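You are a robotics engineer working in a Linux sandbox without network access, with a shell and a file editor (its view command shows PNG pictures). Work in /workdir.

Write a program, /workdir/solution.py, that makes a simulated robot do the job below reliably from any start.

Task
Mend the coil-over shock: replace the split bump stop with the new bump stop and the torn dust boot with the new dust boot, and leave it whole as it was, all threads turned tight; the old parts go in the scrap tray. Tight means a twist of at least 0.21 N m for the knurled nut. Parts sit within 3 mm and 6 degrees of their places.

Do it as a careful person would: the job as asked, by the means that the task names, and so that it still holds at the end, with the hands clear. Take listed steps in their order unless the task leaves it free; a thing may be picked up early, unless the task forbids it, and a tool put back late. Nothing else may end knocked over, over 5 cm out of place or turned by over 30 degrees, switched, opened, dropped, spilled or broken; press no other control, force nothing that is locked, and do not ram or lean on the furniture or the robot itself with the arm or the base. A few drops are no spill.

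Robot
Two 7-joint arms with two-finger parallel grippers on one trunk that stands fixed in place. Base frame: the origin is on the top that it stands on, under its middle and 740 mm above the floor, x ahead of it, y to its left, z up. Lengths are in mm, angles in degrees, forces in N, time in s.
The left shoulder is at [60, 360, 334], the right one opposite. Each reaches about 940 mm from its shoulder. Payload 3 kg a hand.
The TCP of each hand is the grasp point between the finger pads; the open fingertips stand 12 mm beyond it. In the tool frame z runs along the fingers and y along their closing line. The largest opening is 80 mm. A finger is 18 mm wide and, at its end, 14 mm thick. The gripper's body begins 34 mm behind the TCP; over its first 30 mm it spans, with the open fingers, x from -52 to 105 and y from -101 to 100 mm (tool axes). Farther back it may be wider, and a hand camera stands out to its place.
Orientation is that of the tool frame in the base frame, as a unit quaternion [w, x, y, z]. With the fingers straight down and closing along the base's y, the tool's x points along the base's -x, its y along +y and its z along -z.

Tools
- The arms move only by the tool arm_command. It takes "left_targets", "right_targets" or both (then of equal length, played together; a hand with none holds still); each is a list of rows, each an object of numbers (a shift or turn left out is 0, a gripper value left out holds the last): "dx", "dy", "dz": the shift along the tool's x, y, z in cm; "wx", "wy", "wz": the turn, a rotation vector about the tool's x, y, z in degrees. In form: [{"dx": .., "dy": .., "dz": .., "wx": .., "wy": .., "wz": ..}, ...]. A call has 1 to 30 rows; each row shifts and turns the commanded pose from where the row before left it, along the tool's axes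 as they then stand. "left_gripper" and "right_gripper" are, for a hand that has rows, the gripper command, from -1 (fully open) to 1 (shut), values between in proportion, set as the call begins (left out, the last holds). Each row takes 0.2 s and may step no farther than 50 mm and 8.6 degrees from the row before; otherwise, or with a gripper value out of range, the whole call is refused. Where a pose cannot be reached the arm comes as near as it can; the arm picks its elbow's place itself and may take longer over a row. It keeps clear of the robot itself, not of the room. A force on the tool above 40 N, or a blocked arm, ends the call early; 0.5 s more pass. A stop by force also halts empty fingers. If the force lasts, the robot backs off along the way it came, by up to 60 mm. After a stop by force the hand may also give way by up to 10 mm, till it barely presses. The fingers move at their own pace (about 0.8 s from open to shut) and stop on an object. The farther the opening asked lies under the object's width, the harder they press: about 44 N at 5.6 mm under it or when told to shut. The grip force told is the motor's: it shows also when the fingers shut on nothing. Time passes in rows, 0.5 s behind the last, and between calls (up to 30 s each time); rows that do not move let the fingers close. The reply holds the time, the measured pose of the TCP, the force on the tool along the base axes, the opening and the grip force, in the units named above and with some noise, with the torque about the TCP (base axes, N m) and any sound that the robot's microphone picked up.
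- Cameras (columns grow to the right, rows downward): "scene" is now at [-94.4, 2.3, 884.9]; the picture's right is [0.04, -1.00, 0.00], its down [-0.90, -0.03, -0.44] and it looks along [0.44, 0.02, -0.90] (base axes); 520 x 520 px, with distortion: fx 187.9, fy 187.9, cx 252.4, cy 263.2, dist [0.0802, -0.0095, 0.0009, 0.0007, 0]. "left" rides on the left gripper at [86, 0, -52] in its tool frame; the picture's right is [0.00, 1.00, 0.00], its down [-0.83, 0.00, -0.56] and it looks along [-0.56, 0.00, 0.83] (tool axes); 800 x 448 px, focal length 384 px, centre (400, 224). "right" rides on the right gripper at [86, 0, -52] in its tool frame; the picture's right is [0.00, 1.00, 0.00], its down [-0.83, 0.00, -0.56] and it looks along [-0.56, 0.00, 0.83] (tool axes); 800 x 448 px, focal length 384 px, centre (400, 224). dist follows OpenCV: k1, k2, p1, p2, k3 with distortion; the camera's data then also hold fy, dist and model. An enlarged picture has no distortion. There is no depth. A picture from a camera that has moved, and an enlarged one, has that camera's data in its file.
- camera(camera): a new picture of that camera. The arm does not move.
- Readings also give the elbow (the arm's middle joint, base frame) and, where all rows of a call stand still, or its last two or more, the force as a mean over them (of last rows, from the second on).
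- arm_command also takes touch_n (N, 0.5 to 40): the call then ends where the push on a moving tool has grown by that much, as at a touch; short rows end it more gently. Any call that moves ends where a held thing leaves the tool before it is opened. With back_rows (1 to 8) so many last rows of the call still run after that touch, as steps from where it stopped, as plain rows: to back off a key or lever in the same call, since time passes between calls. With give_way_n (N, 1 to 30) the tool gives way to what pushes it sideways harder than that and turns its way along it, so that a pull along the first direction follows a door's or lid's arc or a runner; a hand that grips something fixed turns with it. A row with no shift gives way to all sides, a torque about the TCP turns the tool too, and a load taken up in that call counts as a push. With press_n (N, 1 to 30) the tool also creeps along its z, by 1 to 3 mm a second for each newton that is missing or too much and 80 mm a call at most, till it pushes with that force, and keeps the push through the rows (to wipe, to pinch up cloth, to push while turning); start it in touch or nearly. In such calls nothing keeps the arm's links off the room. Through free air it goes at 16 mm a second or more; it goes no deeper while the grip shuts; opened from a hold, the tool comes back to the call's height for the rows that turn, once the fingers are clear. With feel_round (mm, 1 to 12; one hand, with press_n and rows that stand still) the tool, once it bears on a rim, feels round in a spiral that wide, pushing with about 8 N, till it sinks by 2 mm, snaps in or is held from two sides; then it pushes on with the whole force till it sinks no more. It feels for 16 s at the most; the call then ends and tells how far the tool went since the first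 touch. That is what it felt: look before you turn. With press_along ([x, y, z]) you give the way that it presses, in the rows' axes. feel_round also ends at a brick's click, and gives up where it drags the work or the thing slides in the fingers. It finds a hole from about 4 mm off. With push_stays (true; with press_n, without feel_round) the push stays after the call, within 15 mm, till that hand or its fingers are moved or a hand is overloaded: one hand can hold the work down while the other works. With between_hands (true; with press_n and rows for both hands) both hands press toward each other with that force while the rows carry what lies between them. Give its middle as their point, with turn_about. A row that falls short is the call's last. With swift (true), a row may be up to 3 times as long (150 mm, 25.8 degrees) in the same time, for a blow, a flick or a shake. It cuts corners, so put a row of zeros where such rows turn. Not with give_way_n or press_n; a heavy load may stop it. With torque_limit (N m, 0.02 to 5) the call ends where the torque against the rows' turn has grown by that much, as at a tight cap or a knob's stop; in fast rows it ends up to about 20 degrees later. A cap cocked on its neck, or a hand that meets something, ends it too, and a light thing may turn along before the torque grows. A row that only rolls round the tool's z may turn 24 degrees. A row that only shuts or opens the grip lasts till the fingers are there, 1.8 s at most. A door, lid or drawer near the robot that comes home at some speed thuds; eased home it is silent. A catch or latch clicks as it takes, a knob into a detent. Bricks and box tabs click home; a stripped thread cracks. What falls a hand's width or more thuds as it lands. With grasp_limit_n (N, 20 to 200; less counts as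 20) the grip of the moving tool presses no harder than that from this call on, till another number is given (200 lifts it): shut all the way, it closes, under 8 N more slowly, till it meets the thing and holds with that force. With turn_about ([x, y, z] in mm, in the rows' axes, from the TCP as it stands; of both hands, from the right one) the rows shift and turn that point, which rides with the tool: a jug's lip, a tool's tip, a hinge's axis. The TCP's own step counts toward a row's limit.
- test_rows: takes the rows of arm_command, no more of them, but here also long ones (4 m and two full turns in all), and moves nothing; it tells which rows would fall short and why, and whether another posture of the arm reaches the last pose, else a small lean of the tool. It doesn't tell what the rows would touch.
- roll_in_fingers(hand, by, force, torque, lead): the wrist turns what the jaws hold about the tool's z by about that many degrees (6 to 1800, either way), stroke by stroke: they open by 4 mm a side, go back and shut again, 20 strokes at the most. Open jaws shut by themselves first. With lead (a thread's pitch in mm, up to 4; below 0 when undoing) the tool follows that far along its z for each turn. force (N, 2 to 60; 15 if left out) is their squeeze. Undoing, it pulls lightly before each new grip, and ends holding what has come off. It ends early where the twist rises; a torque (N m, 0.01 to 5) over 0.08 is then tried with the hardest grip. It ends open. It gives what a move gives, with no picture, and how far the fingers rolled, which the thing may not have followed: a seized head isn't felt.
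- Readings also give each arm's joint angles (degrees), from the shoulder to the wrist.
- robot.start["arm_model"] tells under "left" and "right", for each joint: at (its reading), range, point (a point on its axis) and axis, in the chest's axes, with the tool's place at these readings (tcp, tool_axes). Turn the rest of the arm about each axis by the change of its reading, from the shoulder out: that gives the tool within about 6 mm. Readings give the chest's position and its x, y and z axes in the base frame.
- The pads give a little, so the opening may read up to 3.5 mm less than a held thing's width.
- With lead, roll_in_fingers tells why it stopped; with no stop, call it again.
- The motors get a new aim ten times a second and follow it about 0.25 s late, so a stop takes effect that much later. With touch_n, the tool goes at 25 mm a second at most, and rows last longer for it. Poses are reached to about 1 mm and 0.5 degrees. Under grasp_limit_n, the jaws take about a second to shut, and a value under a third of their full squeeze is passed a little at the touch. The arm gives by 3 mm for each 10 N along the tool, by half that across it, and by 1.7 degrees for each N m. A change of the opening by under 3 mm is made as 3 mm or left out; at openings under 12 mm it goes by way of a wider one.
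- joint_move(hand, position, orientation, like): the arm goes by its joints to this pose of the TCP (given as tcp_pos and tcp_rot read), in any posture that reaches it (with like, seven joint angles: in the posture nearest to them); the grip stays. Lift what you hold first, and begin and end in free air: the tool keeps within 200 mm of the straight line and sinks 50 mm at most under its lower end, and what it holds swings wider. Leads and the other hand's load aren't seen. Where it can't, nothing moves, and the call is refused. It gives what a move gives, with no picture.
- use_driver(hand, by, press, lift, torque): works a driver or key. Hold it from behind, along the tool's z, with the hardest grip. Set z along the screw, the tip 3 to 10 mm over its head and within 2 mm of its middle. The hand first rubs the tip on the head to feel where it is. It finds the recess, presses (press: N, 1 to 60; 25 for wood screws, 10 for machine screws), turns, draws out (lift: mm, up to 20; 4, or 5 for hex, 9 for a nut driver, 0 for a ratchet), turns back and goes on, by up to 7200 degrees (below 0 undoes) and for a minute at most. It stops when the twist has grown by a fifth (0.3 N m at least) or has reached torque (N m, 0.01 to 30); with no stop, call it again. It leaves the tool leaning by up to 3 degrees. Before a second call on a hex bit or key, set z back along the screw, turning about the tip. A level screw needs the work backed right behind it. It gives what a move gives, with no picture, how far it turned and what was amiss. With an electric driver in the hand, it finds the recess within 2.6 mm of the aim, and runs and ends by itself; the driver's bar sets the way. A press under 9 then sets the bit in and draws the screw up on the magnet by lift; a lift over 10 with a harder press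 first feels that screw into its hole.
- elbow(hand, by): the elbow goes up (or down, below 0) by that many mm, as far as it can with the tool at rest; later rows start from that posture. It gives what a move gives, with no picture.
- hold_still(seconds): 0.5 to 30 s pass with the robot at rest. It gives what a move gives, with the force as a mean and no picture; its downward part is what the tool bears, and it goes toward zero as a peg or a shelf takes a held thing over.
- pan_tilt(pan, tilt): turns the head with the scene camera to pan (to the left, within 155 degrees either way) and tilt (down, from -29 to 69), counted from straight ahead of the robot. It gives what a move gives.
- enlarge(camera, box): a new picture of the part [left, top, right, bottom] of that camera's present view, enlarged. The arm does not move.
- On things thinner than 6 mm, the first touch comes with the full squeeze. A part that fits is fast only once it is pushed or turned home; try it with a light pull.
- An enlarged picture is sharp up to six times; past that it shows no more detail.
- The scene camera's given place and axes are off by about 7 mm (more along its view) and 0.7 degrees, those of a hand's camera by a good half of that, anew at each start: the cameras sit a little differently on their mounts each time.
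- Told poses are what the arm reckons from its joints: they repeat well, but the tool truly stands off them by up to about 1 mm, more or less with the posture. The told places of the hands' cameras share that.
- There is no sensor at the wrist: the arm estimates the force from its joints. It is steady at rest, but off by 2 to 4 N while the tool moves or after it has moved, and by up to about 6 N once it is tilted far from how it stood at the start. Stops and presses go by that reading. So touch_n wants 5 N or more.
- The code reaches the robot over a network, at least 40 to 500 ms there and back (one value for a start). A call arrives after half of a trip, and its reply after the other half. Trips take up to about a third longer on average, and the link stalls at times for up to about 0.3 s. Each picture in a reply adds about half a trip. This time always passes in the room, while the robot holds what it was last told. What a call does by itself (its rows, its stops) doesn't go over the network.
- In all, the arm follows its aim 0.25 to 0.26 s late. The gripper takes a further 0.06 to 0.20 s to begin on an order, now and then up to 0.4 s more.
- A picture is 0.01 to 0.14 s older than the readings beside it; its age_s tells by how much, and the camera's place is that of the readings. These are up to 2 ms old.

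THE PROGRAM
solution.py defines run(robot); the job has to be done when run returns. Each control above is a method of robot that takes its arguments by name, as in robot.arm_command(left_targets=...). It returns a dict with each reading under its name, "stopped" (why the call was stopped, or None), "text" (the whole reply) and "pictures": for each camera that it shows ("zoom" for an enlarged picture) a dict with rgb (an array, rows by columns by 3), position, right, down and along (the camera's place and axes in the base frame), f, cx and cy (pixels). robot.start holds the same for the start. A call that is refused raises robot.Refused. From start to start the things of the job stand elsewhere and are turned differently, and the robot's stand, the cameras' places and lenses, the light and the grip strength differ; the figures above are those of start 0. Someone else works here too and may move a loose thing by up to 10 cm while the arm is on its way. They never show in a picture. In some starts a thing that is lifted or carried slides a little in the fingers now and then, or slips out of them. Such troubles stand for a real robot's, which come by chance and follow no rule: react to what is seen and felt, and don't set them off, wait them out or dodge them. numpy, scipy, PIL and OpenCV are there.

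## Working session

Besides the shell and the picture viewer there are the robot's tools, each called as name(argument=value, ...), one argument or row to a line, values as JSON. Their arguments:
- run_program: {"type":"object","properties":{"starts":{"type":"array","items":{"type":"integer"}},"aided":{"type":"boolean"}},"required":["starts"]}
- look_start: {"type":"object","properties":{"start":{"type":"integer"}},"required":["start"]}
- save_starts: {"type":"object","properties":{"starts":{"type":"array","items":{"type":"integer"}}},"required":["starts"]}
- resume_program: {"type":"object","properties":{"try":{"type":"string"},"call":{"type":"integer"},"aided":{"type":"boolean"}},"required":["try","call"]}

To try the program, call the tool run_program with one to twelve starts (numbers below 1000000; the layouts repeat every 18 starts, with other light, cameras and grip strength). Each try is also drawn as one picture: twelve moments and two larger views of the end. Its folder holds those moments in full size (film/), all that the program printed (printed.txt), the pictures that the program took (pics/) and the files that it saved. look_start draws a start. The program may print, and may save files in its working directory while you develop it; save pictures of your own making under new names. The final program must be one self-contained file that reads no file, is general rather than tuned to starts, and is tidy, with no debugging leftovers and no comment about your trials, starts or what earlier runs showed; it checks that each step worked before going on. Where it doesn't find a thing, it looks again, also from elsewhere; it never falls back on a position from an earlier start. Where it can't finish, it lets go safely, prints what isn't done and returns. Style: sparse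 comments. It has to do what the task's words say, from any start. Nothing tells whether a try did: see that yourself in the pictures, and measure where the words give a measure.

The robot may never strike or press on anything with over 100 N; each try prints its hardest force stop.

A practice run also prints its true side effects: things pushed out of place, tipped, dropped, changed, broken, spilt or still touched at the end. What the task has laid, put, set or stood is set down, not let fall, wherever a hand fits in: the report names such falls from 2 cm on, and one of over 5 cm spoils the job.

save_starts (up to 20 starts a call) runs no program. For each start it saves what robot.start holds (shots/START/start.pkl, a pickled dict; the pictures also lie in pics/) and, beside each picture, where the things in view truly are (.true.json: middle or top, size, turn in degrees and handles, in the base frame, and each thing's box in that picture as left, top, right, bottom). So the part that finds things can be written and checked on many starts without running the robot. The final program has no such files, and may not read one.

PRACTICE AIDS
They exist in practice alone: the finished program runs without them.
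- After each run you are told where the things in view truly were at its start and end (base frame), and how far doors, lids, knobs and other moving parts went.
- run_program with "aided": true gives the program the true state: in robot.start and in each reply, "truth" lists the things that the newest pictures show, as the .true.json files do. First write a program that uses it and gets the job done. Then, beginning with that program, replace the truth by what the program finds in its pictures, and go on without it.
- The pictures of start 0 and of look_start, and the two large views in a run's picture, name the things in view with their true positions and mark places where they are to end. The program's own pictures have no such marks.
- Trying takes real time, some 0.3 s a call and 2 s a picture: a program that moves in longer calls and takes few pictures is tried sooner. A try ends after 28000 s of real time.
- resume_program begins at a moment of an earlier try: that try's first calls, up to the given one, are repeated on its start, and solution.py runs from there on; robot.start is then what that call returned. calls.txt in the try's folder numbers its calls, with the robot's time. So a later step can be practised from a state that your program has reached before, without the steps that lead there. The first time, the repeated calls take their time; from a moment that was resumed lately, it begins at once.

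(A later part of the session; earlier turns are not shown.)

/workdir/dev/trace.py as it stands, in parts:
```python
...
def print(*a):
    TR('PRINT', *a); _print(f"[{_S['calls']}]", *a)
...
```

```bash
cd /workdir; cat src/h_job*
```

```text
class Job:
    def __init__(self, robot):
        self.bench = Bench(robot)
        self.hands = Hands(robot, self.bench)
        self.tight, self.laid = False, set()
        self.steps = (
            [(f"take off the {part.name}", part, self.set_aside, self.stands_aside) for part in (NUT, CAP, SPRING)]
            + [(f"put the {part.name} in the scrap tray", part, self.scrap, self.scrapped) for part in (OLD_BOOT, OLD_STOP)]
            + [(f"fit the {part.name}", part, self.put_on, self.bench.seated) for part in (NEW_STOP, NEW_BOOT, SPRING, CAP)]
            + [(f"screw the {NUT.name} tight", NUT, self.screw_on, lambda _: self.tight)]
            + [(f"check that the {part.name} is in the scrap tray", part, self.scrap, self.scrapped) for part in (OLD_BOOT, OLD_STOP)]
        )

    @property
    def arm(self):
        return self.hands.arm

    def carry_out(self):
        self.prepare()
        while self.steps:
            self.bring(*self.steps[0])
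            if self.steps.pop(0)[2] == self.screw_on:
                self.hands.park()
                self.bench.survey()
                self.bench.scan([OLD_BOOT, OLD_STOP])
        self.hands.park()

    def prepare(self):
        hands, bench = self.hands, self.bench
        for arm in hands.arms:
            hands.use(arm)
        hands.park()
        bench.survey()
        bench.places = {part: Pose.upright(bench.rod(part.seat)) for part in (OLD_STOP, OLD_BOOT, SPRING, CAP, NUT)}
        for arm in reversed(hands.arms):
            self.calibrate(arm)
        hands.park()
        bench.scan([NEW_BOOT, NEW_STOP])
        for part in NEW_BOOT, NEW_STOP:
            self.sweep(part)

    def calibrate(self, arm):
        hands, bench = self.hands, self.bench
        hands.use(arm)
        arm.grip(80)
        for offset in 0, 35:
            views, headings = [], arm.headings(bench.shock.foot)
            for swing, lean, tcp in ((220, 40, (10, 110, 310)), (250, 0, (0, 0, 235)), (140, 0, (0, 0, 235)),
                                     (30, 0, (0, 0, 235)), (100, 40, (-45, -70, 270))):
                wanted = stances(bench.rod(0) + turn(np.outer(headings, UP)) @ tcp, headings, lean)
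                cost = np.abs(np.abs(headings - headings[0]) - swing - offset) / 8
                hands.travel(hands.best(arm, wanted, 80, bench.blocks(), cost).stance)
                views.append(hands.look())
            bench.calibrate(arm, views)
            if arm.shock:
                return
        raise Halt(f"the {arm.side} hand's camera does not make out the shock")

    def bring(self, title, part, deliver, done):
        """Fetches and delivers a part till it is seen to be where it belongs."""
        for _ in range(12):
            try:
                if not self.hands.held:
                    if part not in self.bench.places:
                        self.find(part)
                    if done(part):
                        return
                    self.laid.discard(part)
                    self.take_off(part) if self.bench.height(part) else self.pick_up(part)
                deliver(part)
            except Retry as trouble:
                print(f"Trying again to {title}: {trouble}")
                self.hands.back_off()
                self.bench.places.pop(part, None)
        raise Halt(f"too many attempts to {title}")

    def let_go(self):
        for _ in range(3):
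            try:
                self.hands.back_off()
                if self.hands.held:
                    self.set_aside(self.hands.held)
                return self.hands.park()
            except (Halt, Retry) as trouble:
                print("While letting go:", trouble)

    # Looking for parts

    def find(self, part):
        self.bench.see_loose(self.hands.look(), part)
        if part not in self.bench.places and not self.inspect(part):
            self.hands.park()
            self.bench.scan([part])
            self.sweep(part)

    def inspect(self, part):
        """Looks for a part on the shock, from a second side if need be."""
        hands, bench, arm = self.hands, self.bench, self.arm
        headings = arm.headings(bench.shock.foot)
        for cost in 0, 30 * (np.abs(headings - arm.heading) < 70):
            hands.travel(hands.best(arm, stances(bench.rod(228), headings, 0), arm.width, bench.blocks(), cost, 15).stance)
            if bench.see_on_rod(hands.look(), part):
                return True
        bench.places.pop(part, None)
        return False

    def sweep(self, part):
        """Searches the bench with the hand cameras, unless the part has been found."""
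        hands, bench = self.hands, self.bench
        for x, y in (110, 0), (0, -330), (0, 330), (-90, 0), (160, -330), (160, 330), (-110, -480), (-110, 480):
            if part in bench.places:
                return
            tcp = bench.rod(330) + (x, y, 0)
            option = max((hands.best(arm, stances(tcp, arm.headings(tcp), 25), 80, bench.blocks()) for arm in hands.arms), key=first)
            if option.room > 15:
                hands.use(option.arm)
                self.arm.grip(80)
                hands.travel(option.stance)
                bench.see_loose(hands.look(), part)
        if part not in bench.places:
            raise Halt(f"could not find the {part.name}")

    # Fetching

    def take_off(self, part):
        hands, bench, arm = self.hands, self.bench, self.arm
        arm.grip(part.opening)
        if not self.inspect(part):
            raise Retry("it is not on the shock")
        if part is NUT:
            self.unscrew()
        else:
            foot = bench.rod(part.seat if bench.seated(part) else bench.height(part))
            bench.places[part] = Pose(foot, bench.places[part].frame)
            wanted = stances(foot + UP * part.grip, arm.headings(foot, 5), part.lean)
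            option = hands.best(arm, wanted, part.opening, bench.blocks(shock=False))
            hands.travel(option.raised(ROD_TIP + 35))
            self.close_on(part, option)
        if part is SPRING:
            self.shake_off_boot()
        hands.lift(ROD_TIP + 15 + part.grip)
        hands.check_hold()

    def shake_off_boot(self):
        """The boot clings to the spring: wiggles the spring on its way up till the boot is seen to stay behind."""
        hands, bench, start = self.hands, self.bench, self.arm.aim
        boot = OLD_BOOT if bench.height(OLD_BOOT) else NEW_BOOT
        for attempt in range(3):
            if attempt:
                hands.lower(start, 3)
            hands.lift(start[2] + 7)
            for x, y in (2, 0), (-2, 0), (0, 2), (0, -2), (0, 0):
                self.arm.move(start + (x, y, 7))
            hands.lift(start[2] + 95)
            hands.check_hold()
            if bench.see_on_rod(hands.look(), boot) and bench.seated(boot):
                return

    def close_on(self, part, option):
        self.hands.go(option.raised(part.skin(self.bench.places[part])[:, 2].max() + 20))
        if not self.hands.lower(option.stance, 2.5):
            raise Retry("the fingers met something")
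        self.hands.grasp(part)

    def pick_up(self, part):
        hands, bench = self.hands, self.bench
        hover = np.inf
        for _ in range(8):
            option = self.choose_grip(part, bench.places[part])
            if option.room < 2:
                raise Halt(f"cannot get at the {part.name}")
            change = np.abs(option.stance - self.arm.stance)
            above = option.arm is self.arm and length(change[:2]) < 6 and change[3:].max() < 12 and hover < np.inf
            hands.use(option.arm)
            if abs(self.arm.width - option.opening) > 3:
                self.arm.grip(option.opening)
            if above and hover < 200:
                self.close_on(part, option)
                hands.lift(self.arm.aim[2] + 25)
                return hands.check_hold()
            hover = part.skin(bench.places[part])[:, 2].max() + 40 if above else 215
            (hands.go if above else hands.travel)(option.raised(hover))
            view = hands.look()
            if not bench.see_loose(view, part):
                bench.false_leads.append(part.middle(bench.places[part]))
                raise Retry("it is not where it was")
            bench.refresh(view, part)
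        raise Retry("it does not stay in one place")

    def choose_grip(self, part, pose):
        """The grip in which a loose part goes onto the shock if there is room for it, else one to stand it elsewhere."""
        hands, blocks, options = self.hands, self.bench.blocks(part), []
        for arm in hands.arms if pose.tilt < 10 else ():
            headings = arm.headings(pose.foot, 5)
            back = wrap(headings - hands.turned.get(part, 0) - arm.headings(self.bench.shock.foot).mean())
            cost = 8 * (np.abs(back) > 110) * (part in (CAP, SPRING))
            options.append(hands.best(arm, stances(pose.point(part.grip), headings, part.lean), part.opening, blocks, cost))
        if not options or max(options, key=first).room < 9:
            options += [option for arm in hands.arms for option in self.other_grips(arm, part, pose, blocks)]
        return max(options, key=first)

    def other_grips(self, arm, part, pose, blocks):
        """Grips across a part's axis, rated by how near to upright the hand can then turn it."""
        headings = arm.headings(pose.foot, 5)
        across = np.abs(attitude(headings, 0)[:, :, 1] @ pose.axis)
        headings, leans = headings[across < 0.2][::2 - (across.max() > 0.4)], np.arange(-40, 66, 7)
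        heights = [part.waist] if part.height < 40 else [part.waist, part.height / 2, part.height - part.waist]
        tcps = np.array([pose.point(height) for height in heights])
        wanted = stances(tcps[:, None, None], headings[:, None], leans).reshape(-1, 5)
        lowest = self.bench.floor(part.middle(pose)) + 2 + np.array([depth(jaw_points(0), lean) for lean in wanted[:, 4]])
        lowest = np.maximum(lowest, [depth(PALM, lean) + 4 for lean in wanted[:, 4]])
        rise = np.maximum(lowest - wanted[:, 2], 0)
        wanted[:, 2] += rise
        tools = attitude(wanted[:, 3], wanted[:, 4])
        axis, skin = pose.axis @ tools, (part.skin(pose) - wanted[:, None, :3]) @ tools
        still_tilted = np.maximum(np.abs(wrap(np.degrees(np.arctan2(axis[:, 0], -axis[:, 2])) - 15)) - 40, 0)
        blocked = (skin[..., 2].min(1) < -33) & (np.abs(skin[..., 0]).min(1) < 20) | (rise > 13)
        cost = 8 + still_tilted / 4 * (part not in (OLD_BOOT, OLD_STOP)) + rise / 2 + 30 * np.abs(axis[:, 1])
        for opening in part.opening, part.width + 10:
            usable = wanted[~blocked]
            yield self.hands.best(arm, usable, opening, blocks, cost[~blocked] + (part.opening - opening) / 2, 20)

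    # Setting down

    def stands_aside(self, part):
        pose = self.bench.places[part]
        return not self.bench.height(part) and pose.tilt < 12

    def scrapped(self, part):
        return part in self.laid and self.bench.in_tray(part.middle(self.bench.places[part]))

    def set_aside(self, part):
        self.set_down(part, lambda: self.choose_spot(part))

    def scrap(self, part):
        self.set_down(part, lambda: self.choose_tray_spot(part), tray=True)

    def landing(self, part, spot, leans, blocks, enough, cost=0):
        """The best stance for setting the held part down on a spot, as upright as can be."""
        hands, upright = self.hands, self.hands.upright_lean()
        headings, wanted, costs = self.arm.headings(spot), [], []
        for lean in leans:
            height, tilt = hands.landing_height(lean), abs(lean - upright)
            tcps = spot + UP * height - attitude(headings, lean) @ part.middle(hands.hold) * (1, 1, 0)
            wanted.append(stances(tcps, headings, lean))
            falls_back = part.height < part.radius and tilt > 72
            costs.append(cost + tilt / 4 + (height - depth(part.skin(hands.hold), lean)) / 2 + 30 * falls_back)
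        return hands.best(self.arm, np.vstack(wanted), part.opening, blocks, np.repeat(costs, len(headings)), enough)

    def choose_spot(self, part):
        """A landing near the shock that is clear of all things and of the way to the parts still needed."""
        bench, blocks = self.bench, self.bench.blocks()
        spots = lattice(15, 220, 400, 0) + at(bench.shock.foot, 0)
        reach = length(spots[:, :2] - self.arm.shoulder)
        spots = spots[(spots[:, 0] > 140) & (reach > 300) & (reach < 700) & ~bench.in_tray(spots)]
        free = np.min([block.distance(spots) for block in blocks + ROBOT_BLOCKS], 0) - part.radius
        for other, pose in bench.places.items():
            if other not in (OLD_BOOT, OLD_STOP) and not bench.height(other):
                stance = self.choose_grip(other, pose).stance
                points = stance[:3] + np.vstack([*finger_points(66), PALM]) @ attitude(*stance[3:]).T
                low = points[points[:, 2] < part.height + 20]
                free = np.minimum(free, length(spots[:, None, :2] - low[:, :2]).min(1, initial=999) - part.radius + 50)
        scores = np.minimum(free, 80) - length(spots - bench.shock.foot) / 12 - 100 * ~bench.bare(spots)
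        upright = self.hands.upright_lean()
        leans = [upright] if -28 < upright < 50 else np.clip(np.arange(-60, 91, 10), min(upright, 50), max(upright, -30))
        options = []
        for spot in spots[np.argsort(-scores)[:120:4]]:
            option = self.landing(part, spot, np.unique(leans), blocks, 30)
            again = stances(spot + UP * part.grip, self.arm.headings(spot), part.lean)
            room = min(option.room, self.hands.best(self.arm, again, part.opening, blocks, loaded=False).room)
            options.append((room, option))
            if room > 25:
                break
        return max(options, key=first)[1]

    def choose_tray_spot(self, part):
        """The boot goes into a corner, which leaves room for the bump stop."""
        bench, blocks = self.bench, self.bench.blocks()
        upright = np.clip(self.hands.upright_lean(), -30, 50)
        offsets = lattice(1, 1, 1, 0) * (70 - part.radius, 60 - part.radius, 0)
        return max((self.landing(part, bench.tray.outward(offset + 4 * UP), upright * np.array([1, 0.7, 0.3]), blocks, 12,
                                 -length(offset) / 10 * (part is OLD_BOOT)) for offset in offsets), key=first)

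    def set_down(self, part, choose, tray=False):
        hands, bench, arm = self.hands, self.bench, self.arm
        option = choose()
        for _ in range(4):
            if option.room < 2:
                raise Halt(f"there is no room to set the {part.name} down")
            hands.travel(option.raised(option.stance[2] + 110))
            hands.check_hold()
            view = hands.look()
            bench.refresh(view)
            if tray and not bench.see_tray(view):
                hands.park()
                bench.survey()
                bench.scan([other for other in (OLD_BOOT, OLD_STOP) if other in bench.places and not bench.height(other)])
            elif (hands.best(arm, option.stance[None], part.opening, bench.blocks()).room > 0.6 * min(option.room, 25)
                  and bench.in_tray(option.stance[:3]) == tray):
                break
            option = choose()
        else:
            raise Retry("the place for it keeps changing")
        floor, lean = bench.floor(option.stance[:3]), option.stance[4]
        hands.go(option.raised(floor + hands.landing_height(lean) + 22))
        hands.check_hold()
        height = hands.landing_height(lean)
        press = min(6, height - depth(finger_points(80), lean) - 2, height - depth(PALM, lean) - 6)
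        if not hands.lower(option.raised(floor + height - press), press + 5):
            raise Retry("something is in the way")
        hands.release(part.opening)
        self.laid.add(part)
        hands.go(option.raised(floor + part.size + 50))
        if not bench.see_loose(hands.look(), part):
            raise Retry("it is not where it was set down")

    # Fitting

    def over_rod(self, height, heading):
        """The stance that holds the part in line with the rod, its foot at this height."""
        part, hold = self.hands.held, self.hands.hold
        return np.r_[self.bench.rod(height + part.height / 2) - attitude(heading, part.lean) @ part.middle(hold), heading, part.lean]

    def line_up(self, part, heading):
        """Brings the part just over the rod's tip; stands it aside for a new grip if it is not held well."""
        hands = self.hands
        for move, gap in (hands.travel, 25), (hands.go, 7), (hands.go, 5):
            if not hands.holds_well():
                self.set_aside(part)
                return False
            move(self.over_rod(ROD_TIP + gap, heading))
            if gap > 5:
                hands.check_hold()
        return True

    def put_on(self, part):
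        hands, bench, arm = self.hands, self.bench, self.arm
        headings, as_it_was = arm.headings(bench.shock.foot, 5), -hands.turned[part]
        headings += (as_it_was - headings[0] + 2.5) % 5 - 2.5
        cost = 15 * (np.abs(wrap(headings - as_it_was)) > 1) * (part in (CAP, SPRING))
        wanted = stances(bench.rod(part.seat + part.grip), headings, part.lean)
        heading = hands.best(arm, wanted, part.opening, bench.blocks(shock=False), cost).stance[3]
        if not self.line_up(part, heading):
            return
        goal = self.over_rod(part.seat, heading)[:3]
        for _ in range(6):
            if "left the tool" in arm.move(goal - 5 * UP, touch_n=7):
                hands.check_hold()
            elif arm.tcp[2] - goal[2] > 3.5 and part.force:
                arm.feel_in(10)
                goal = at(arm.tcp, goal[2])
            if arm.tcp[2] - goal[2] < 3.5:
                hands.release(part.opening)
                hands.lift(ROD_TIP + 35)
                return self.inspect(part)
        raise Retry("it does not go down to its seat")

    # The nut

    def swing(self):
        """The lowest and the highest heading that the hand can take on the nut."""
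        headings = self.arm.headings(self.bench.shock.foot)
        wanted = stances(self.bench.rod(NUT.seat + NUT.grip), headings, 0)
        usable = headings[clearance(self.arm, wanted, self.hands.points(50), self.bench.blocks(shock=False)) > 10]
        return usable.min(), usable.max()

    def round_nut(self, heading):
        """Opens, turns to a heading and sets the fingers round the nut again; returns the nut's height."""
        hands, bench, arm = self.hands, self.bench, self.arm
        arm.grip(42)
        hands.go(at(bench.shock.foot, arm.aim[2]))
        arm.roll(heading - arm.heading)
        if not bench.see_on_rod(hands.look(), NUT):
            raise Retry("it is not on the rod")
        hands.go(bench.rod(max(bench.height(NUT), NUT.seat - 0.7) + NUT.grip))
        return bench.height(NUT)

    def unscrew(self):
        hands, bench, arm = self.hands, self.bench, self.arm
        low, high = self.swing()
        hands.travel(np.r_[bench.rod(228), low, 0])
        if not hands.lower(bench.rod(bench.height(NUT) + NUT.grip), 2.5):
            raise Retry("the fingers met something")
        for _ in range(16):
            height = self.round_nut(low)
            arm.grip(0, grasp_limit_n=200 if height < NUT.seat + 1.5 else NUT.force)
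            arm.roll(high - low, PITCH)
            if height > NUT.seat + 5 and arm.tug():
                bench.places[NUT] = Pose.upright(arm.tcp - UP * NUT.grip)
                return hands.take(NUT)
        raise Halt("the nut does not come off")

    def screw_on(self, _):
        hands, arm = self.hands, self.arm
        low, high = self.swing()
        for attempt in range(4):
            if not self.line_up(NUT, high):
                return
            hands.lower(self.over_rod(ROD_TIP - 7, high), 9)
            if attempt:
                arm.feel_in(8)
            arm.roll(low - high, pace=20, press_n=4)
            if not arm.tug():
                hands.release(42)
                return self.tighten(low, high)
            hands.lift(ROD_TIP + 25 + NUT.grip)
            hands.check_hold()
        raise Halt("the nut's thread does not catch")

    def tighten(self, low, high):
        """Runs the nut down till it sinks no more, then turns on with the hardest grip till the fingers slip."""
        arm, height = self.arm, np.inf
        for _ in range(20):
            before, height = height, self.round_nut(high)
            if height > NUT.seat + 1.5 or height < before - 0.5:
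                arm.grip(0, grasp_limit_n=20)
                arm.roll(low - high, PITCH, pace=20, torque_limit=0.3)
                continue
            arm.grip(0, grasp_limit_n=200)
            twists = []
            for _ in range(24):
                arm.roll(-3)
                twists.append(arm.twist)
            if np.ptp(twists[:16]) > 0.35 or np.mean(twists[:16]) > 0.3:
                arm.grip(NUT.opening)
                self.hands.lift(ROD_TIP + 40)
                self.tight = self.inspect(NUT) and self.bench.seated(NUT)
                return
        raise Halt("the nut does not come tight")


def run(robot):
    job = Job(robot)
    try:
        job.carry_out()
        print("Done: the shock has its new bump stop and dust boot, and the old ones are in the scrap tray.")
    except (Halt, Retry, robot.Refused) as trouble:
        print(f"Stopped: {trouble}. Not done:", "; ".join(step[0] for step in job.steps))
        job.let_go()
```

```bash
cd /workdir/dev; for f in ed.py vl.py pl.py lg.py tr.sh trace.py drop.py; do echo "#### $f"; cat $f; done; ls ../runs | tail -40
```

```text
#### ed.py
def sub(f,a,b):
    f='/workdir/src/'+f; s=open(f).read(); assert s.count(a)==1,(f,a,s.count(a)); open(f,'w').write(s.replace(a,b))
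def between(f,a,b,new):
    f='/workdir/src/'+f; s=open(f).read(); i=s.index(a); j=s.index(b,i+1) if b else len(s); open(f,'w').write(s[:i]+new+s[j:])
#### vl.py
import sys; sys.path.insert(0,'/workdir/dev')
import glob as _g, time, pickle, re, types
for _f in sorted(_g.glob('/workdir/src/[a-f]*.py')): exec(compile(open(_f).read(),_f,'exec'))
from ds import entries,load
np.set_printoptions(suppress=True,precision=2,linewidth=200)
def draw(view,items,scale=2,box=None,gamma=0.6,text='',size=None):
    im=(255*(view.rgb/255)**gamma).astype(np.uint8)[:,:,::-1]
    P=[view.project(view.outline(*it)[0]) for it in items]
    if box is None:
        A=np.vstack(P) if P and len(np.vstack(P)) else np.array([[0,0],im.shape[1::-1]])
        c=(A.min(0)+A.max(0))/2; h=np.ptp(A,axis=0).max()/2*1.15+8; box=np.r_[c-h,c+h]
    if size: scale=size/(box[2]-box[0])
    W,H=int(round((box[2]-box[0])*scale)),int(round((box[3]-box[1])*scale))
    out=cv2.warpAffine(im,np.array([[scale,0,-box[0]*scale],[0,scale,-box[1]*scale]],float),(W,H),flags=cv2.INTER_CUBIC)
    for p in P:
        for q in (p-box[:2])*scale: cv2.circle(out,tuple(int(v) for v in np.round(q*8)),6,(0,255,0),-1,cv2.LINE_AA,3)
    cv2.putText(out,text,(2,12),0,0.42,(255,0,255),1)
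    return out
def sheet(ims,cols,f='/tmp/m.png'):
    H=max(i.shape[0] for i in ims);W=max(i.shape[1] for i in ims)
    M=np.zeros((-(-len(ims)//cols)*H,cols*W,3),np.uint8)
    for k,i in enumerate(ims):
        r,c=divmod(k,cols); M[r*H:r*H+i.shape[0],c*W:c*W+i.shape[1]]=i
    cv2.imwrite(f,M)
RUNS=['023_start1','023_start2','023_start3','023_start4']+['025_start%d'%i for i in (5,6,7,8,9,10,11,12,13,14,16,17)]
CAL=pickle.load(open('/workdir/dev/cal.pkl','rb'))
PARTS={p.name:p for p in(NUT,CAP,SPRING,OLD_BOOT,OLD_STOP,NEW_BOOT,NEW_STOP)}
def mk(e,lens=np.zeros(6)):
    v=View(load(e['file']),np.array(lens))
    return v if e['side']=='scene' else v.without(np.array(e['tcp'])+finger_points(e['width'])@np.array(e['tool']).T)
def truth_pose(T,name): return Pose.upright(np.array(T[name]['centre'])-UP*PARTS[name].height/2)
def true_bench(T,base):
    b=Bench.__new__(Bench); b.shock=Pose.upright(base); b.false_leads=[]
    b.tray=Pose.upright(at(T['w scrap']['top'],0),T['w scrap']['yaw']); b.leaflet=Pose.upright(at(T['leaflet']['centre'],0),T['leaflet']['yaw']+90)
    b.places={p:truth_pose(T,n) for n,p in PARTS.items() if n in T}
    return b
def history(r):
    A=entries(r); T={}
    for a in A[::-1]: T.update(a['T'])
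    for e in A:
        T={**T,**e['T']}; yield e,T
def bench_at(e):
    """Bench as the traced program knew it at a picture."""
    b=Bench.__new__(Bench); b.false_leads=[]; P=lambda x:Pose(np.array(x[0]),np.array(x[1]))
    b.shock,b.tray,b.leaflet=P(e['shock']),P(e['tray']),P(e['leaflet']); b.places={PARTS[n]:P(x) for n,x in e['places'].items()}
    return b
def view_at(e):
    v=mk(e,e['lens'] if e['side']!='scene' else np.zeros(6))
    if e['side']=='scene': v.camera=v.camera.moved(np.array(e['head_shift']))
    return v
#### pl.py
from vl import *
for _f in sorted(_g.glob('/workdir/src/[g-z]*.py')) if False else sorted(__import__('glob').glob('/workdir/src/[g-z]*.py')): exec(compile(open(_f).read(),_f,'exec'))
class Stub:
    def __init__(s,n): s.start=pickle.load(open(f'/workdir/shots/{n%18}/start.pkl','rb'))
def job_at(run,call):
    E=entries(run); e=[x for x in E if x['call']==call][0]; n=int(run.split('start')[1])
    job=Job(Stub(n)); b=bench_at(e); b.overview=view_at(E[0]|{'head_shift':e['head_shift']}); job.bench=job.hands.bench=b
    h=job.hands; side=e['side'] if e['side']!='scene' else 'left'; h.arm=h.arms[side=='right']
    if e['held']: h.held=PARTS[e['held'][0]]; h.hold=Pose(np.array(e['held'][1]),np.array(e['held'][2]))
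    return job,e
#### lg.py
import json,sys,numpy as np
run=sys.argv[1]; a,b=int(sys.argv[2]),int(sys.argv[3]); names=sys.argv[4:]
for l in open(f'/workdir/runs/{run}/log.jsonl'):
    d=json.loads(l)
    if not a<=d['call']<=b: continue
    if d['kind']=='pic': print('      pic',d['tag']); continue
    if d['name'] in('camera','enlarge') : continue
    h='right' if 'right_targets' in d['args'] else 'left'
    print(d['call'],d['t'],d['name'][:4],{k.replace('left_','').replace('right_',''):(round(v,2) if isinstance(v,float) else v) for k,v in d['args'].items()},d[h+'_tcp_pos'],d[h+'_contact_force'],d[h+'_width'],(d['stopped'] or '')[:70],[(t['centre'],t['tilt']) for t in d['truth'] or [] if any(n in t['name'] for n in names)])
#### tr.sh
# tr.sh run from to
awk -v a=$2 -v b=$3 '{n=substr($1,2)+0; if(n>=a&&n<=b) print}' /workdir/runs/$1/trace.txt | grep -v -E "PRINT  |cpu " | sed -e "s/truetilt/tt/; s/\['[a-z_', ]*'\] //; s/stopped in row//" | cut -c1-${4:-170}
#### trace.py


import json as _json, time as _time, sys as _sys, traceback as _tb
_S = dict(calls=0, t=0, T={}, fresh=set(), job=None, cpu=_time.process_time())
def LOG(d):
    d['call'] = _S['calls']
    open('log.jsonl', 'a').write(_json.dumps(d, default=lambda o: np.asarray(o).tolist()) + '\n')
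def TR(*a):
    open('trace.txt', 'a').write(f"[{_S['calls']} {_S['t']:.0f}s] " + ' '.join(str(np.round(x, 2).tolist()) if isinstance(x, (np.ndarray, float, np.floating)) else str(x) for x in a) + '\n')
def _stack():
    f, names = _sys._getframe(2), []
    while f:
        if f.f_code.co_name not in ('g', 'wrapped', '<lambda>', '<listcomp>', '<genexpr>') and 'self' in f.f_locals: names.append(f.f_code.co_name)
        f = f.f_back
    return '/'.join(n for n in names[::-1] if n not in ('carry_out', 'bring', 'look', 'hand_view', 'head_view', 'command'))
class Spy:
    def __init__(s, robot):
        s._r = robot; s.start = {k: v for k, v in robot.start.items() if k != 'truth'}; s.Refused = robot.Refused
        _S['T'].update({t['name']: t for t in robot.start.get('truth') or []})
    def __getattr__(s, name):
        f = getattr(s._r, name)
        def g(**k):
            cpu = _time.process_time() - _S['cpu']
            if cpu > 4: TR('cpu', round(cpu, 1), _stack())
            t0 = _time.time(); r = f(**k); _S['calls'] += 1; _S['t'] = r.get('t', _S['t']); _S['cpu'] = _time.process_time()
            d = dict(kind='call', name=name, t=r.get('t'), real=round(_time.time() - t0, 2), args={a: (b if 'targets' not in a else len(b)) for a, b in k.items()}, stopped=r.get('stopped'), truth=r.get('truth'), where=_stack())
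            for h in ('left', 'right'):
                for key in ('_tcp_pos', '_tcp_rot', '_contact_force', '_moment', '_width', '_gripper_force', '_joint angles'): d[h + key] = r.get(h + key)
            extra = [l for l in r['text'].split('\n') if not l.startswith(('left', 'right', 'chest', 'head', 't:'))]
            d['text'] = extra
            LOG(d)
            job = _S['job']
            if name in ('camera', 'enlarge'):
                _S['T'].update({t['name']: t for t in r.get('truth') or []}); _S['fresh'] = {t['name'] for t in r.get('truth') or []}
                a = job.hands.arm; h = job.hands
                LOG(dict(kind='pic', tag=_stack(), side=k['camera'], tcp=a.tcp, tool=a.tool, width=a.width, lens=a.lens, truth=r.get('truth'),
                         step=job.steps[0][0] if job.steps else '', shock=job.bench.shock and [job.bench.shock.foot, job.bench.shock.frame], head_shift=job.bench.head_shift,
                         tray=job.bench.tray and [job.bench.tray.foot, job.bench.tray.frame], leaflet=job.bench.leaflet and [job.bench.leaflet.foot, job.bench.leaflet.frame],
                         places={p.name: [q.foot, q.frame] for p, q in job.bench.places.items()}, held=h.held and [h.held.name, h.hold.foot, h.hold.frame]))
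            if r.get('stopped'): TR('stop:', r['stopped'][:70], '|', _stack())
            for l in extra:
                if 'sound' in l or 'heard' in l: TR(l[:200]); print(f"   [{_S['calls']}]", l[:120])
            r.pop('truth', None)
            return r
        return g
def _err(part, pose):
    t = _S['T'].get(part.name)
    if pose is None: return 'none'
    out = f"at {np.round(part.middle(pose), 1).tolist()} tilt {pose.tilt:.0f}"
    if t: out += f" err {np.round(part.middle(pose) - t['centre'], 1).tolist()} truetilt {t.get('tilt')}" + ('' if part.name in _S['fresh'] else ' (stale)')
    return out
def _wrap(cls, name, before=None, after=None):
    f = getattr(cls, name)
    def wrapped(self, *a, **k):
        if before: before(self, *a, **k)
        r = f(self, *a, **k)
        if after: after(self, r, *a, **k)
        return r
    setattr(cls, name, wrapped)
_wrap(Bench, 'keep', after=lambda s, r, part, score, pose, least=0.4: TR('  see', _stack().split('/')[-3:-1], part.name, float(score), 'OK' if r else 'NO', _err(part, pose)))
_wrap(Bench, 'survey', after=lambda s, r: TR('survey', s.shock.foot, float(s.shock.yaw), s.tray.foot, float(s.tray.yaw), s.leaflet.foot, float(s.leaflet.yaw)))
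_wrap(Bench, 'calibrate', after=lambda s, r, arm, v: TR('calibrated', arm.side, arm.lens, s.shock.foot, _S['T'].get('knurled nut', {}).get('centre')))
_wrap(Bench, 'see_tray', after=lambda s, r, v: TR('  tray', r, s.tray.foot, float(s.tray.yaw), _S['T'].get('w scrap', {}).get('top'), _S['T'].get('w scrap', {}).get('yaw')))
_wrap(Hands, 'check_hold', after=lambda s, r, *a: TR('  hold', s.held.name, 'w', float(s.arm.width), s.held.middle(s.hold), 'lean', float(s.upright_lean()), _err(s.held, s.hold.moved(s.arm.tcp, s.arm.tool))))
_wrap(Hands, 'use', before=lambda s, arm: arm is s.arm or TR('use', arm.side))
_wrap(Job, 'bring', before=lambda s, title, *a: TR('=====', title))
for _n in 'choose_grip', 'choose_spot', 'choose_tray_spot':
    _wrap(Job, _n, after=lambda s, r, part, *a, _n=_n: TR('  ' + _n, part.name, r.arm.side, r.stance, 'room', float(r.room), 'open', r.opening))
for _n in 'take_off', 'pick_up', 'put_on', 'set_down', 'find', 'inspect', 'sweep', 'unscrew', 'screw_on', 'tighten', 'let_go':
    _wrap(Job, _n, before=lambda s, *a, _n=_n, **k: TR(_n, getattr(a[0], 'name', a) if a else ''))
_wrap(Job, '__init__', after=lambda s, r, robot: _S.update(job=s))
_run, _print = run, print
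def print(*a):
    TR('PRINT', *a); _print(f"[{_S['calls']}]", *a)
def run(robot):
    try:
        _run(Spy(robot))
    except Exception:
        print(_tb.format_exc())
    print('calls', _S['calls'], 'robot s', _S['t'], 'cpu s', round(_time.process_time()))
#### drop.py


# practice only: lets each carried part fall at a random moment, so that the recovery can be exercised
_D = dict(rng=None, done={}, last={})
_spy_getattr = Spy.__getattr__
def _dropping(s, name):
    g = _spy_getattr(s, name)
    if name != 'arm_command': return g
    def h(**k):
        job = _S['job']; side = job.hands.arm.side; rows = k[side + '_targets']; part = job.hands.held
        if _D['rng'] is None: _D['rng'] = np.random.default_rng(SEED + int(s.start['pictures']['scene']['rgb'].sum()) % 100000)
        if side + '_gripper' in k: _D['last'][side] = k[side + '_gripper']
        key = job.steps[0][0] if job.steps else ''
        if part and len(rows) >= 3 and 'travel' in _stack() and key not in _D['done'] and _D['rng'].random() < 0.8:
            _D['done'][key] = 1
            if _D['rng'].random() > CHANCE.get(part.name, CHANCE['*']): return g(**k)
            n = int(_D['rng'].integers(0, len(rows) - 1)); TR('INJECT drop of', part.name)
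            if n: g(**{side + '_targets': rows[:n]})
            g(**{side + '_targets': rows[n:n + 3], side + '_gripper': max(-1, 1 - (part.width + 14) / 40)})
            r = g(**{side + '_targets': [{'dx': 0}], side + '_gripper': _D['last'][side]})
            r['stopped'] = 'the held thing left the tool (injected)'
            return r
        return g(**k)
    return h
Spy.__getattr__ = _dropping
017_start0
018_start0
019_start0
020_start0
021_start0
022_start1
023_start1
023_start2
023_start3
023_start4
024_start1
025_start10
025_start11
025_start12
025_start13
025_start14
025_start16
025_start17
025_start5
025_start6
025_start7
025_start8
025_start9
026_start8
027_start0
027_start1
027_start9
028_start9
029_start10
029_start11
029_start12
029_start13
029_start14
029_start2
029_start3
029_start4
029_start5
029_start6
029_start7
029_start8
```

View /workdir/start0/pics/000_scene.png

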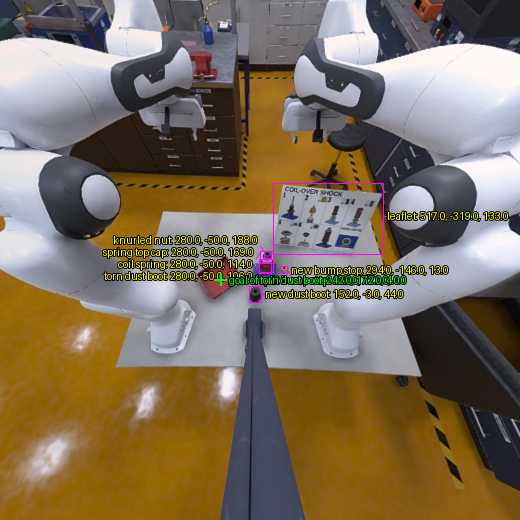

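```bash
cd /workdir; ls runs/027_start0 runs/029_start6; cat runs/029_start6/printed.txt; tail -40 runs/029_start6/trace.txt | cut -c1-200
```

```text
runs/027_start0:
calls.txt
film
film.png
log.jsonl
pics
printed.txt
solution.py
trace.txt

runs/029_start6:
calls.txt
film
film.png
log.jsonl
pics
printed.txt
solution.py
trace.txt
[108]    [108] heard: thud
[110] Trying again to take off the knurled nut: it slipped out of the fingers
[198] Stopped: there is no room to set the split bump stop down. Not done: put the split bump stop in the scrap tray; fit the new bump stop; fit the new dust boot; fit the coil spring; fit the spring top cap; screw the knurled nut tight; check that the torn dust boot is in the scrap tray; check that the split bump stop is in the scrap tray
[202] While letting go: it slipped out of the fingers
[205] calls 205 robot s 352.4 cpu s 26
[154 267s]   choose_spot coil spring left [478.13, 89.97, 97.49, -172.81, 0.03] room 49.32 open 80
[158 274s]   hold coil spring w 57.9 [0.55, 0.05, 48.63] lean 0.02 at [478.9, 89.5, 158.7] tilt 0 err [-1.1, -0.5, 0.7] truetilt 1
[159 274s]   see ['set_aside', 'set_down'] new dust boot 0.63 OK at [300.8, -272.2, 43.5] tilt 0 err [-2.2, -2.2, -0.5] truetilt 0
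[159 274s]   see ['set_aside', 'set_down'] new bump stop 0.79 OK at [414.9, -88.0, 13.0] tilt 0 err [-1.1, -1.0, -0.0] truetilt 0
[161 276s]   hold coil spring w 57.9 [0.79, 0.02, 48.08] lean 0.05 at [479.1, 90.1, 71.1] tilt 0 err [-0.9, 0.1, 1.1] truetilt 0
[162 279s] stop: stopped in row 1 (left hand): the force on the tool changed by as much | set_aside/set_down/lower/move
[165 281s]   see ['set_aside', 'set_down'] coil spring 0.66 OK at [478.1, 89.1, 48.9] tilt 0 err [-0.9, 0.1, -0.1] truetilt 0
[165 281s] ===== put the torn dust boot in the scrap tray
[165 281s] take_off torn dust boot
[166 284s] inspect torn dust boot
[168 286s]   see ['take_off', 'inspect'] torn dust boot 0.64 OK at [329.1, -0.4, 105.8] tilt 0 err [-0.9, -0.4, -0.2] truetilt 0
[173 295s]   hold torn dust boot w 43.6 [-18.88, -0.03, 21.38] lean 42.97 at [329.3, -0.3, 107.3] tilt 0 err [-0.7, -0.3, 1.3] truetilt 0
[175 302s]   hold torn dust boot w 43.8 [-19.59, 0.03, 21.73] lean 42.71 at [328.8, 0.1, 249.1] tilt 0 err [-1.2, 0.1, 1.1] truetilt 0
[175 302s] set_down torn dust boot
[175 302s]   choose_tray_spot torn dust boot left [266.58, 221.14, 76.88, -113.84, 42.71] room 11.57 open 66
[179 309s]   hold torn dust boot w 43.8 [-18.46, -1.34, 21.72] lean 43.02 at [266.1, 222.5, 157.7] tilt 0 err [-0.9, -0.5, 1.7] truetilt 0
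[180 309s]   tray True [239.68, 262.06, 0.28] 89.57 [241.0, 262.0, 4.0] -91.0
[182 311s]   hold torn dust boot w 43.8 [-18.16, -0.69, 21.29] lean 42.99 at [266.5, 222.3, 69.8] tilt 0 err [-0.5, 0.3, 1.8] truetilt 0
[183 314s] stop: stopped in row 1 (left hand): the force on the tool changed by as much | scrap/set_down/lower/move
[186 316s]   see ['scrap', 'set_down'] torn dust boot 0.75 OK at [267.1, 221.6, 47.6] tilt 0 err [-0.9, -0.4, -0.4] truetilt 0
[186 316s] ===== put the split bump stop in the scrap tray
[186 316s] take_off split bump stop
[187 318s] inspect split bump stop
[191 324s]   see ['take_off', 'inspect'] split bump stop 0.52 OK at [328.9, -0.1, 126.0] tilt 0 err [-1.1, -0.1, 1.0] truetilt 0
[196 332s]   hold split bump stop w 30.9 [-2.12, -0.9, 2.42] lean 42.26 at [328.6, 0.1, 126.8] tilt 0 err [-0.4, 0.1, 1.8] truetilt 0
[198 337s]   hold split bump stop w 31.1 [-2.05, -0.53, 2.37] lean 42.15 at [327.9, 0.6, 218.7] tilt 0 err [-1.1, -0.4, 1.7] truetilt 0
[198 337s] set_down split bump stop
[198 337s]   choose_tray_spot split bump stop left [195.77, 208.16, 20.48, -108.25, 42.15] room -1.4 open 54
[198 337s] PRINT Stopped: there is no room to set the split bump stop down. Not done: put the split bump stop in the scrap tray; fit the new bump stop; fit the new dust boot; fit the coil spring; fit 
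[198 337s] let_go 
[199 340s] set_down split bump stop
[199 340s]   choose_grip new dust boot left [300.76, -272.17, 72.99, -204.15, 43.0] room 32.06 open 66
[199 340s]   choose_grip new bump stop left [414.88, -88.0, 18.99, -116.61, 42.0] room 9.99 open 54
[199 340s]   choose_grip knurled nut right [175.62, 68.95, 13.51, 64.9, 0.0] room 31.76 open 52
[199 340s]   choose_grip spring top cap left [179.42, -91.13, 18.7, -90.16, 0.0] room 31.94 open 79.5
[199 340s]   choose_grip coil spring left [478.13, 89.15, 96.93, -112.94, 0.0] room 57.4 open 80
[199 340s]   choose_spot split bump stop left [433.74, 210.3, 16.19, 48.13, 42.15] room 44.22 open 54
[199 340s] INJECT drop of split bump stop
[202 345s] PRINT While letting go: it slipped out of the fingers
[205 352s] PRINT calls 205 robot s 352.4 cpu s 26
```

```bash
cd /workdir; python3 - <<'P'
import json
for run in ('027_start0','027_start9','029_start5','029_start13'):
    L=[json.loads(l) for l in open(f'runs/{run}/log.jsonl')]
    C=[d for d in L if d['kind']=='call' and 'tighten' in d['where']]
    h='right' if any('right_targets' in d['args'] for d in C) else 'left'
    print(run,h,len(C))
    print([ (d[h+'_moment'][2]) for d in C if d['where'].endswith('tighten/roll')])
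    print([ (t['centre'][2],t.get('yaw')) for d in C for t in d['truth'] or [] if t['name']=='knurled nut'])
P
cat runs/027_start0/printed.txt; grep -n "=====" runs/027_start0/trace.txt
```

```text
027_start0 left 98
[-0.05, -0.03, -0.01, 0.06, 0.02, -0.04, 0.02, -0.15, 0.21, 0.14, -0.01, 0.21, 0.43, 0.6, 0.46, 0.36, 0.42, 0.23, 0.31, 0.18, 0.08, 0.04, 0.23, 0.61, 0.24, 0.11, 0.39, 0.15, 0.21, 0.17, 0.07, 0.08, 0.28]
[(195.0, 124.0), (195.0, 124.0), (195.0, 124.0), (195.0, 124.0), (195.0, 124.0), (195.0, 124.0), (195.0, 124.0), (194.0, -166.0), (194.0, -166.0), (194.0, -166.0), (194.0, -166.0), (194.0, -166.0), (194.0, -166.0), (194.0, -166.0), (193.0, -87.0), (193.0, -87.0), (193.0, -87.0), (193.0, -87.0), (193.0, -87.0), (193.0, -87.0), (193.0, -87.0), (192.0, -17.0), (192.0, -17.0), (192.0, -17.0), (192.0, -17.0), (192.0, -17.0), (192.0, -17.0), (192.0, -17.0), (192.0, -37.0), (192.0, -37.0), (192.0, -37.0), (192.0, -37.0), (192.0, -37.0), (192.0, -37.0), (192.0, -37.0), (190.0, 33.0), (190.0, 33.0), (190.0, 33.0), (190.0, 33.0), (190.0, 33.0), (190.0, 33.0), (190.0, 33.0), (189.0, 102.0), (189.0, 102.0), (189.0, 102.0), (189.0, 102.0), (189.0, 102.0), (189.0, 102.0), (189.0, 102.0), (188.0, -177.0), (188.0, -177.0), (188.0, -177.0), (188.0, -177.0), (188.0, -177.0), (188.0, -177.0), (188.0, -177.0), (187.0, -66.0), (187.0, -66.0), (187.0, -66.0), (187.0, -66.0), (187.0, -66.0), (187.0, -66.0), (187.0, -67.0), (187.0, -77.0), (187.0, -77.0), (187.0, -77.0), (187.0, -77.0), (187.0, -77.0), (187.0, -77.0), (187.0, -77.0), (187.0, -77.0), (187.0, -77.0), (187.0, -77.0), (187.0, -77.0), (187.0, -77.0), (187.0, -78.0), (187.0, -78.0), (187.0, -78.0), (187.0, -78.0), (187.0, -78.0), (187.0, -78.0), (187.0, -78.0), (187.0, -78.0), (187.0, -78.0), (187.0, -78.0), (187.0, -78.0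), (187.0, -78.0), (187.0, -79.0), (187.0, -79.0), (187.0, -79.0), (187.0, -79.0), (187.0, -79.0), (187.0, -79.0), (187.0, -79.0), (187.0, -79.0), (187.0, -79.0), (187.0, -79.0), (187.0, -79.0)]
027_start9 left 98
[0.0, -0.06, 0.02, 0.08, 0.01, 0.04, -0.01, 0.02, 0.24, 0.54, 0.46, 0.37, 0.4, 0.22, 0.16, 0.23, 0.1, 0.43, 0.7, 0.72, 0.48, 0.51, 0.19, 0.09, -0.1, 0.01, -0.13, 0.23, 0.56, 0.62, 0.51, 0.47, 0.46]
[(195.0, 156.0), (195.0, 156.0), (195.0, 156.0), (195.0, 156.0), (195.0, 156.0), (195.0, 156.0), (195.0, 156.0), (194.0, -134.0), (194.0, -134.0), (194.0, -134.0), (194.0, -134.0), (194.0, -134.0), (194.0, -134.0), (194.0, -134.0), (193.0, -59.0), (193.0, -59.0), (193.0, -59.0), (193.0, -59.0), (193.0, -59.0), (193.0, -59.0), (193.0, -60.0), (192.0, 7.0), (192.0, 7.0), (192.0, 7.0), (192.0, 7.0), (192.0, 7.0), (192.0, 7.0), (192.0, 7.0), (190.0, 77.0), (190.0, 77.0), (190.0, 77.0), (190.0, 77.0), (190.0, 77.0), (190.0, 77.0), (190.0, 77.0), (190.0, -22.0), (190.0, -22.0), (190.0, -22.0), (190.0, -22.0), (190.0, -22.0), (190.0, -22.0), (190.0, -23.0), (189.0, 47.0), (189.0, 47.0), (189.0, 47.0), (189.0, 47.0), (189.0, 47.0), (189.0, 47.0), (189.0, 47.0), (188.0, 124.0), (188.0, 124.0), (188.0, 124.0), (188.0, 124.0), (188.0, 124.0), (188.0, 124.0), (188.0, 124.0), (187.0, 24.0), (187.0, 24.0), (187.0, 24.0), (187.0, 24.0), (187.0, 24.0), (187.0, 24.0), (187.0, 24.0), (187.0, -31.0), (187.0, -31.0), (187.0, -31.0), (187.0, -31.0), (187.0, -31.0), (187.0, -31.0), (187.0, -31.0), (187.0, -31.0), (187.0, -31.0), (187.0, -31.0), (187.0, -31.0), (187.0, -31.0), (187.0, -31.0), (187.0, -31.0), (187.0, -31.0), (187.0, -31.0), (187.0, -32.0), (187.0, -32.0), (187.0, -32.0), (187.0, -32.0), (187.0, -32.0), (187.0, -32.0), (187.0, -32.0), (187.0, -32.0), (187.0, -32.0), (187.0,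 -32.0), (187.0, -32.0), (187.0, -32.0), (187.0, -32.0), (187.0, -32.0), (187.0, -32.0), (187.0, -32.0), (187.0, -32.0), (187.0, -32.0), (187.0, -32.0)]
029_start5 left 90
[0.09, 0.11, 0.2, 0.09, 0.29, 0.01, 0.3, 0.2, 0.66, 0.71, 0.57, 0.57, 0.47, 0.51, 0.4, 0.39, 0.22, 0.09, 0.55, 0.5, 0.39, 0.44, 0.31, 0.21, 0.15, 0.22, 0.13, 0.05, 0.6, 0.72, 0.6, 0.54]
[(195.0, -115.0), (195.0, -115.0), (195.0, -115.0), (195.0, -115.0), (195.0, -115.0), (195.0, -116.0), (194.0, -46.0), (194.0, -46.0), (194.0, -46.0), (194.0, -46.0), (194.0, -46.0), (194.0, -46.0), (194.0, -46.0), (193.0, 25.0), (193.0, 25.0), (193.0, 25.0), (193.0, 25.0), (193.0, 25.0), (193.0, 25.0), (193.0, 25.0), (192.0, 94.0), (192.0, 94.0), (192.0, 94.0), (192.0, 94.0), (192.0, 94.0), (192.0, 94.0), (192.0, 94.0), (191.0, 164.0), (191.0, 164.0), (191.0, 164.0), (191.0, 164.0), (191.0, 164.0), (191.0, 164.0), (191.0, 164.0), (189.0, -126.0), (189.0, -126.0), (189.0, -126.0), (189.0, -126.0), (189.0, -126.0), (189.0, -126.0), (189.0, -126.0), (188.0, -56.0), (188.0, -56.0), (188.0, -56.0), (188.0, -56.0), (188.0, -56.0), (188.0, -56.0), (188.0, -56.0), (187.0, 36.0), (187.0, 36.0), (187.0, 36.0), (187.0, 36.0), (187.0, 36.0), (187.0, 36.0), (187.0, 36.0), (187.0, 23.0), (187.0, 23.0), (187.0, 23.0), (187.0, 23.0), (187.0, 23.0), (187.0, 23.0), (187.0, 23.0), (187.0, 23.0), (187.0, 22.0), (187.0, 22.0), (187.0, 22.0), (187.0, 22.0), (187.0, 22.0), (187.0, 22.0), (187.0, 22.0), (187.0, 22.0), (187.0, 22.0), (187.0, 22.0), (187.0, 22.0), (187.0, 22.0), (187.0, 22.0), (187.0, 22.0), (187.0, 22.0), (187.0, 22.0), (187.0, 22.0), (187.0, 22.0), (187.0, 22.0), (187.0, 22.0), (187.0, 22.0), (187.0, 21.0), (187.0, 21.0), (187.0, 21.0), (187.0, 21.0), (187.0, 21.0), (187.0, 21.0)]
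029_start13 right 91
[0.32, 0.2, 0.08, 0.15, 0.07, 0.24, 0.23, 0.13, 0.55, 0.49, 0.45, 0.34, 0.32, 0.15, 0.32, 0.67, 0.74, 0.74, 0.56, 0.36, 0.53, 0.47, 0.11, -0.01, 0.03, 0.39, 0.78, 0.7, 0.66, 0.52, 0.41, 0.3]
[(187.0, 125.0), (187.0, 125.0), (187.0, 125.0), (187.0, 125.0), (187.0, 125.0), (187.0, 125.0), (187.0, 125.0), (187.0, 122.0), (187.0, 122.0), (187.0, 122.0), (187.0, 122.0), (187.0, 122.0), (187.0, 122.0), (187.0, 122.0), (187.0, 120.0), (187.0, 120.0), (187.0, 120.0), (187.0, 120.0), (187.0, 120.0), (187.0, 120.0), (187.0, 120.0), (187.0, 120.0), (187.0, 118.0), (187.0, 118.0), (187.0, 117.0), (187.0, 117.0), (187.0, 117.0), (187.0, 117.0), (187.0, 117.0), (187.0, 117.0), (187.0, 117.0), (187.0, 117.0), (187.0, 117.0), (187.0, 117.0), (187.0, 117.0), (187.0, 116.0), (187.0, 116.0), (187.0, 116.0), (187.0, 116.0), (187.0, 116.0), (187.0, 116.0), (187.0, 116.0)]
[441] Done: the shock has its new bump stop and dust boot, and the old ones are in the scrap tray.
[441] calls 441 robot s 696.7 cpu s 72
11:[36 71s] ===== take off the knurled nut
35:[119 220s] ===== take off the spring top cap
51:[141 247s] ===== take off the coil spring
70:[172 286s] ===== put the torn dust boot in the scrap tray
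87:[196 326s] ===== put the split bump stop in the scrap tray
101:[218 358s] ===== fit the new bump stop
119:[242 404s] ===== fit the new dust boot
136:[266 447s] ===== fit the coil spring
151:[288 481s] ===== fit the spring top cap
167:[313 521s] ===== screw the knurled nut tight
199:[441 697s] ===== check that the torn dust boot is in the scrap tray
200:[441 697s] ===== check that the split bump stop is in the scrap tray
```

```bash
cd /workdir; grep -h "hold new dust boot" runs/*/trace.txt | awk '{print $8}' | sort -n | uniq -c | tr '\n' ';' | cut -c1-900; echo; ls runs | head -30; for r in runs/0{05,06,07,08,09,10,11,12,13,14,15,16}_start*; do [ -f $r/printed.txt ] && grep -H -i "new.*boot" $r/printed.txt | head -3 | cut -c1-220; done 2>/dev/null | head -30
```

```text
      4 40.0;      7 40.2;      5 40.3;      1 40.6;      6 41.4;      6 41.8;      3 42.2;

002_start1
003_start0
004_start0
005_start0
006_start0
007_start0
008_start0
009_start0
010_start0
011_start0
012_start0
013_start0
014_start0
015_start0
016_start0
017_start0
018_start0
019_start0
020_start0
021_start0
022_start1
023_start1
023_start2
023_start3
023_start4
024_start1
025_start10
025_start11
025_start12
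025_start13
runs/008_start0/printed.txt:   T new dust boot [152.0, -3.0, 44.0] -106.0 0 [0.0, 87.0] [58.0, 58.0, 87.0]
runs/008_start0/printed.txt:   T new dust boot [152.0, -3.0, 44.0] -106.0 0 [0.0, 87.0] [58.0, 58.0, 87.0]
runs/015_start0/printed.txt:   T new dust boot [152.0, -2.0, 44.0] -106.0 0 [0.0, 87.0]
runs/015_start0/printed.txt:   T new dust boot [279.0, -48.0, 240.0] -106.0 0 [196.0, 283.0]
runs/015_start0/printed.txt:   T new dust boot [280.0, -49.0, 173.0] -106.0 0 [130.0, 217.0]
runs/016_start0/printed.txt:   T new dust boot [152.0, -2.0, 53.0] -106.0 1 [9.0, 97.0]
runs/016_start0/printed.txt:   T new dust boot [151.0, -2.0, 52.0] -106.0 0 [9.0, 96.0]
runs/016_start0/printed.txt:   T new dust boot [152.0, -2.0, 53.0] -106.0 0 [9.0, 97.0]
```

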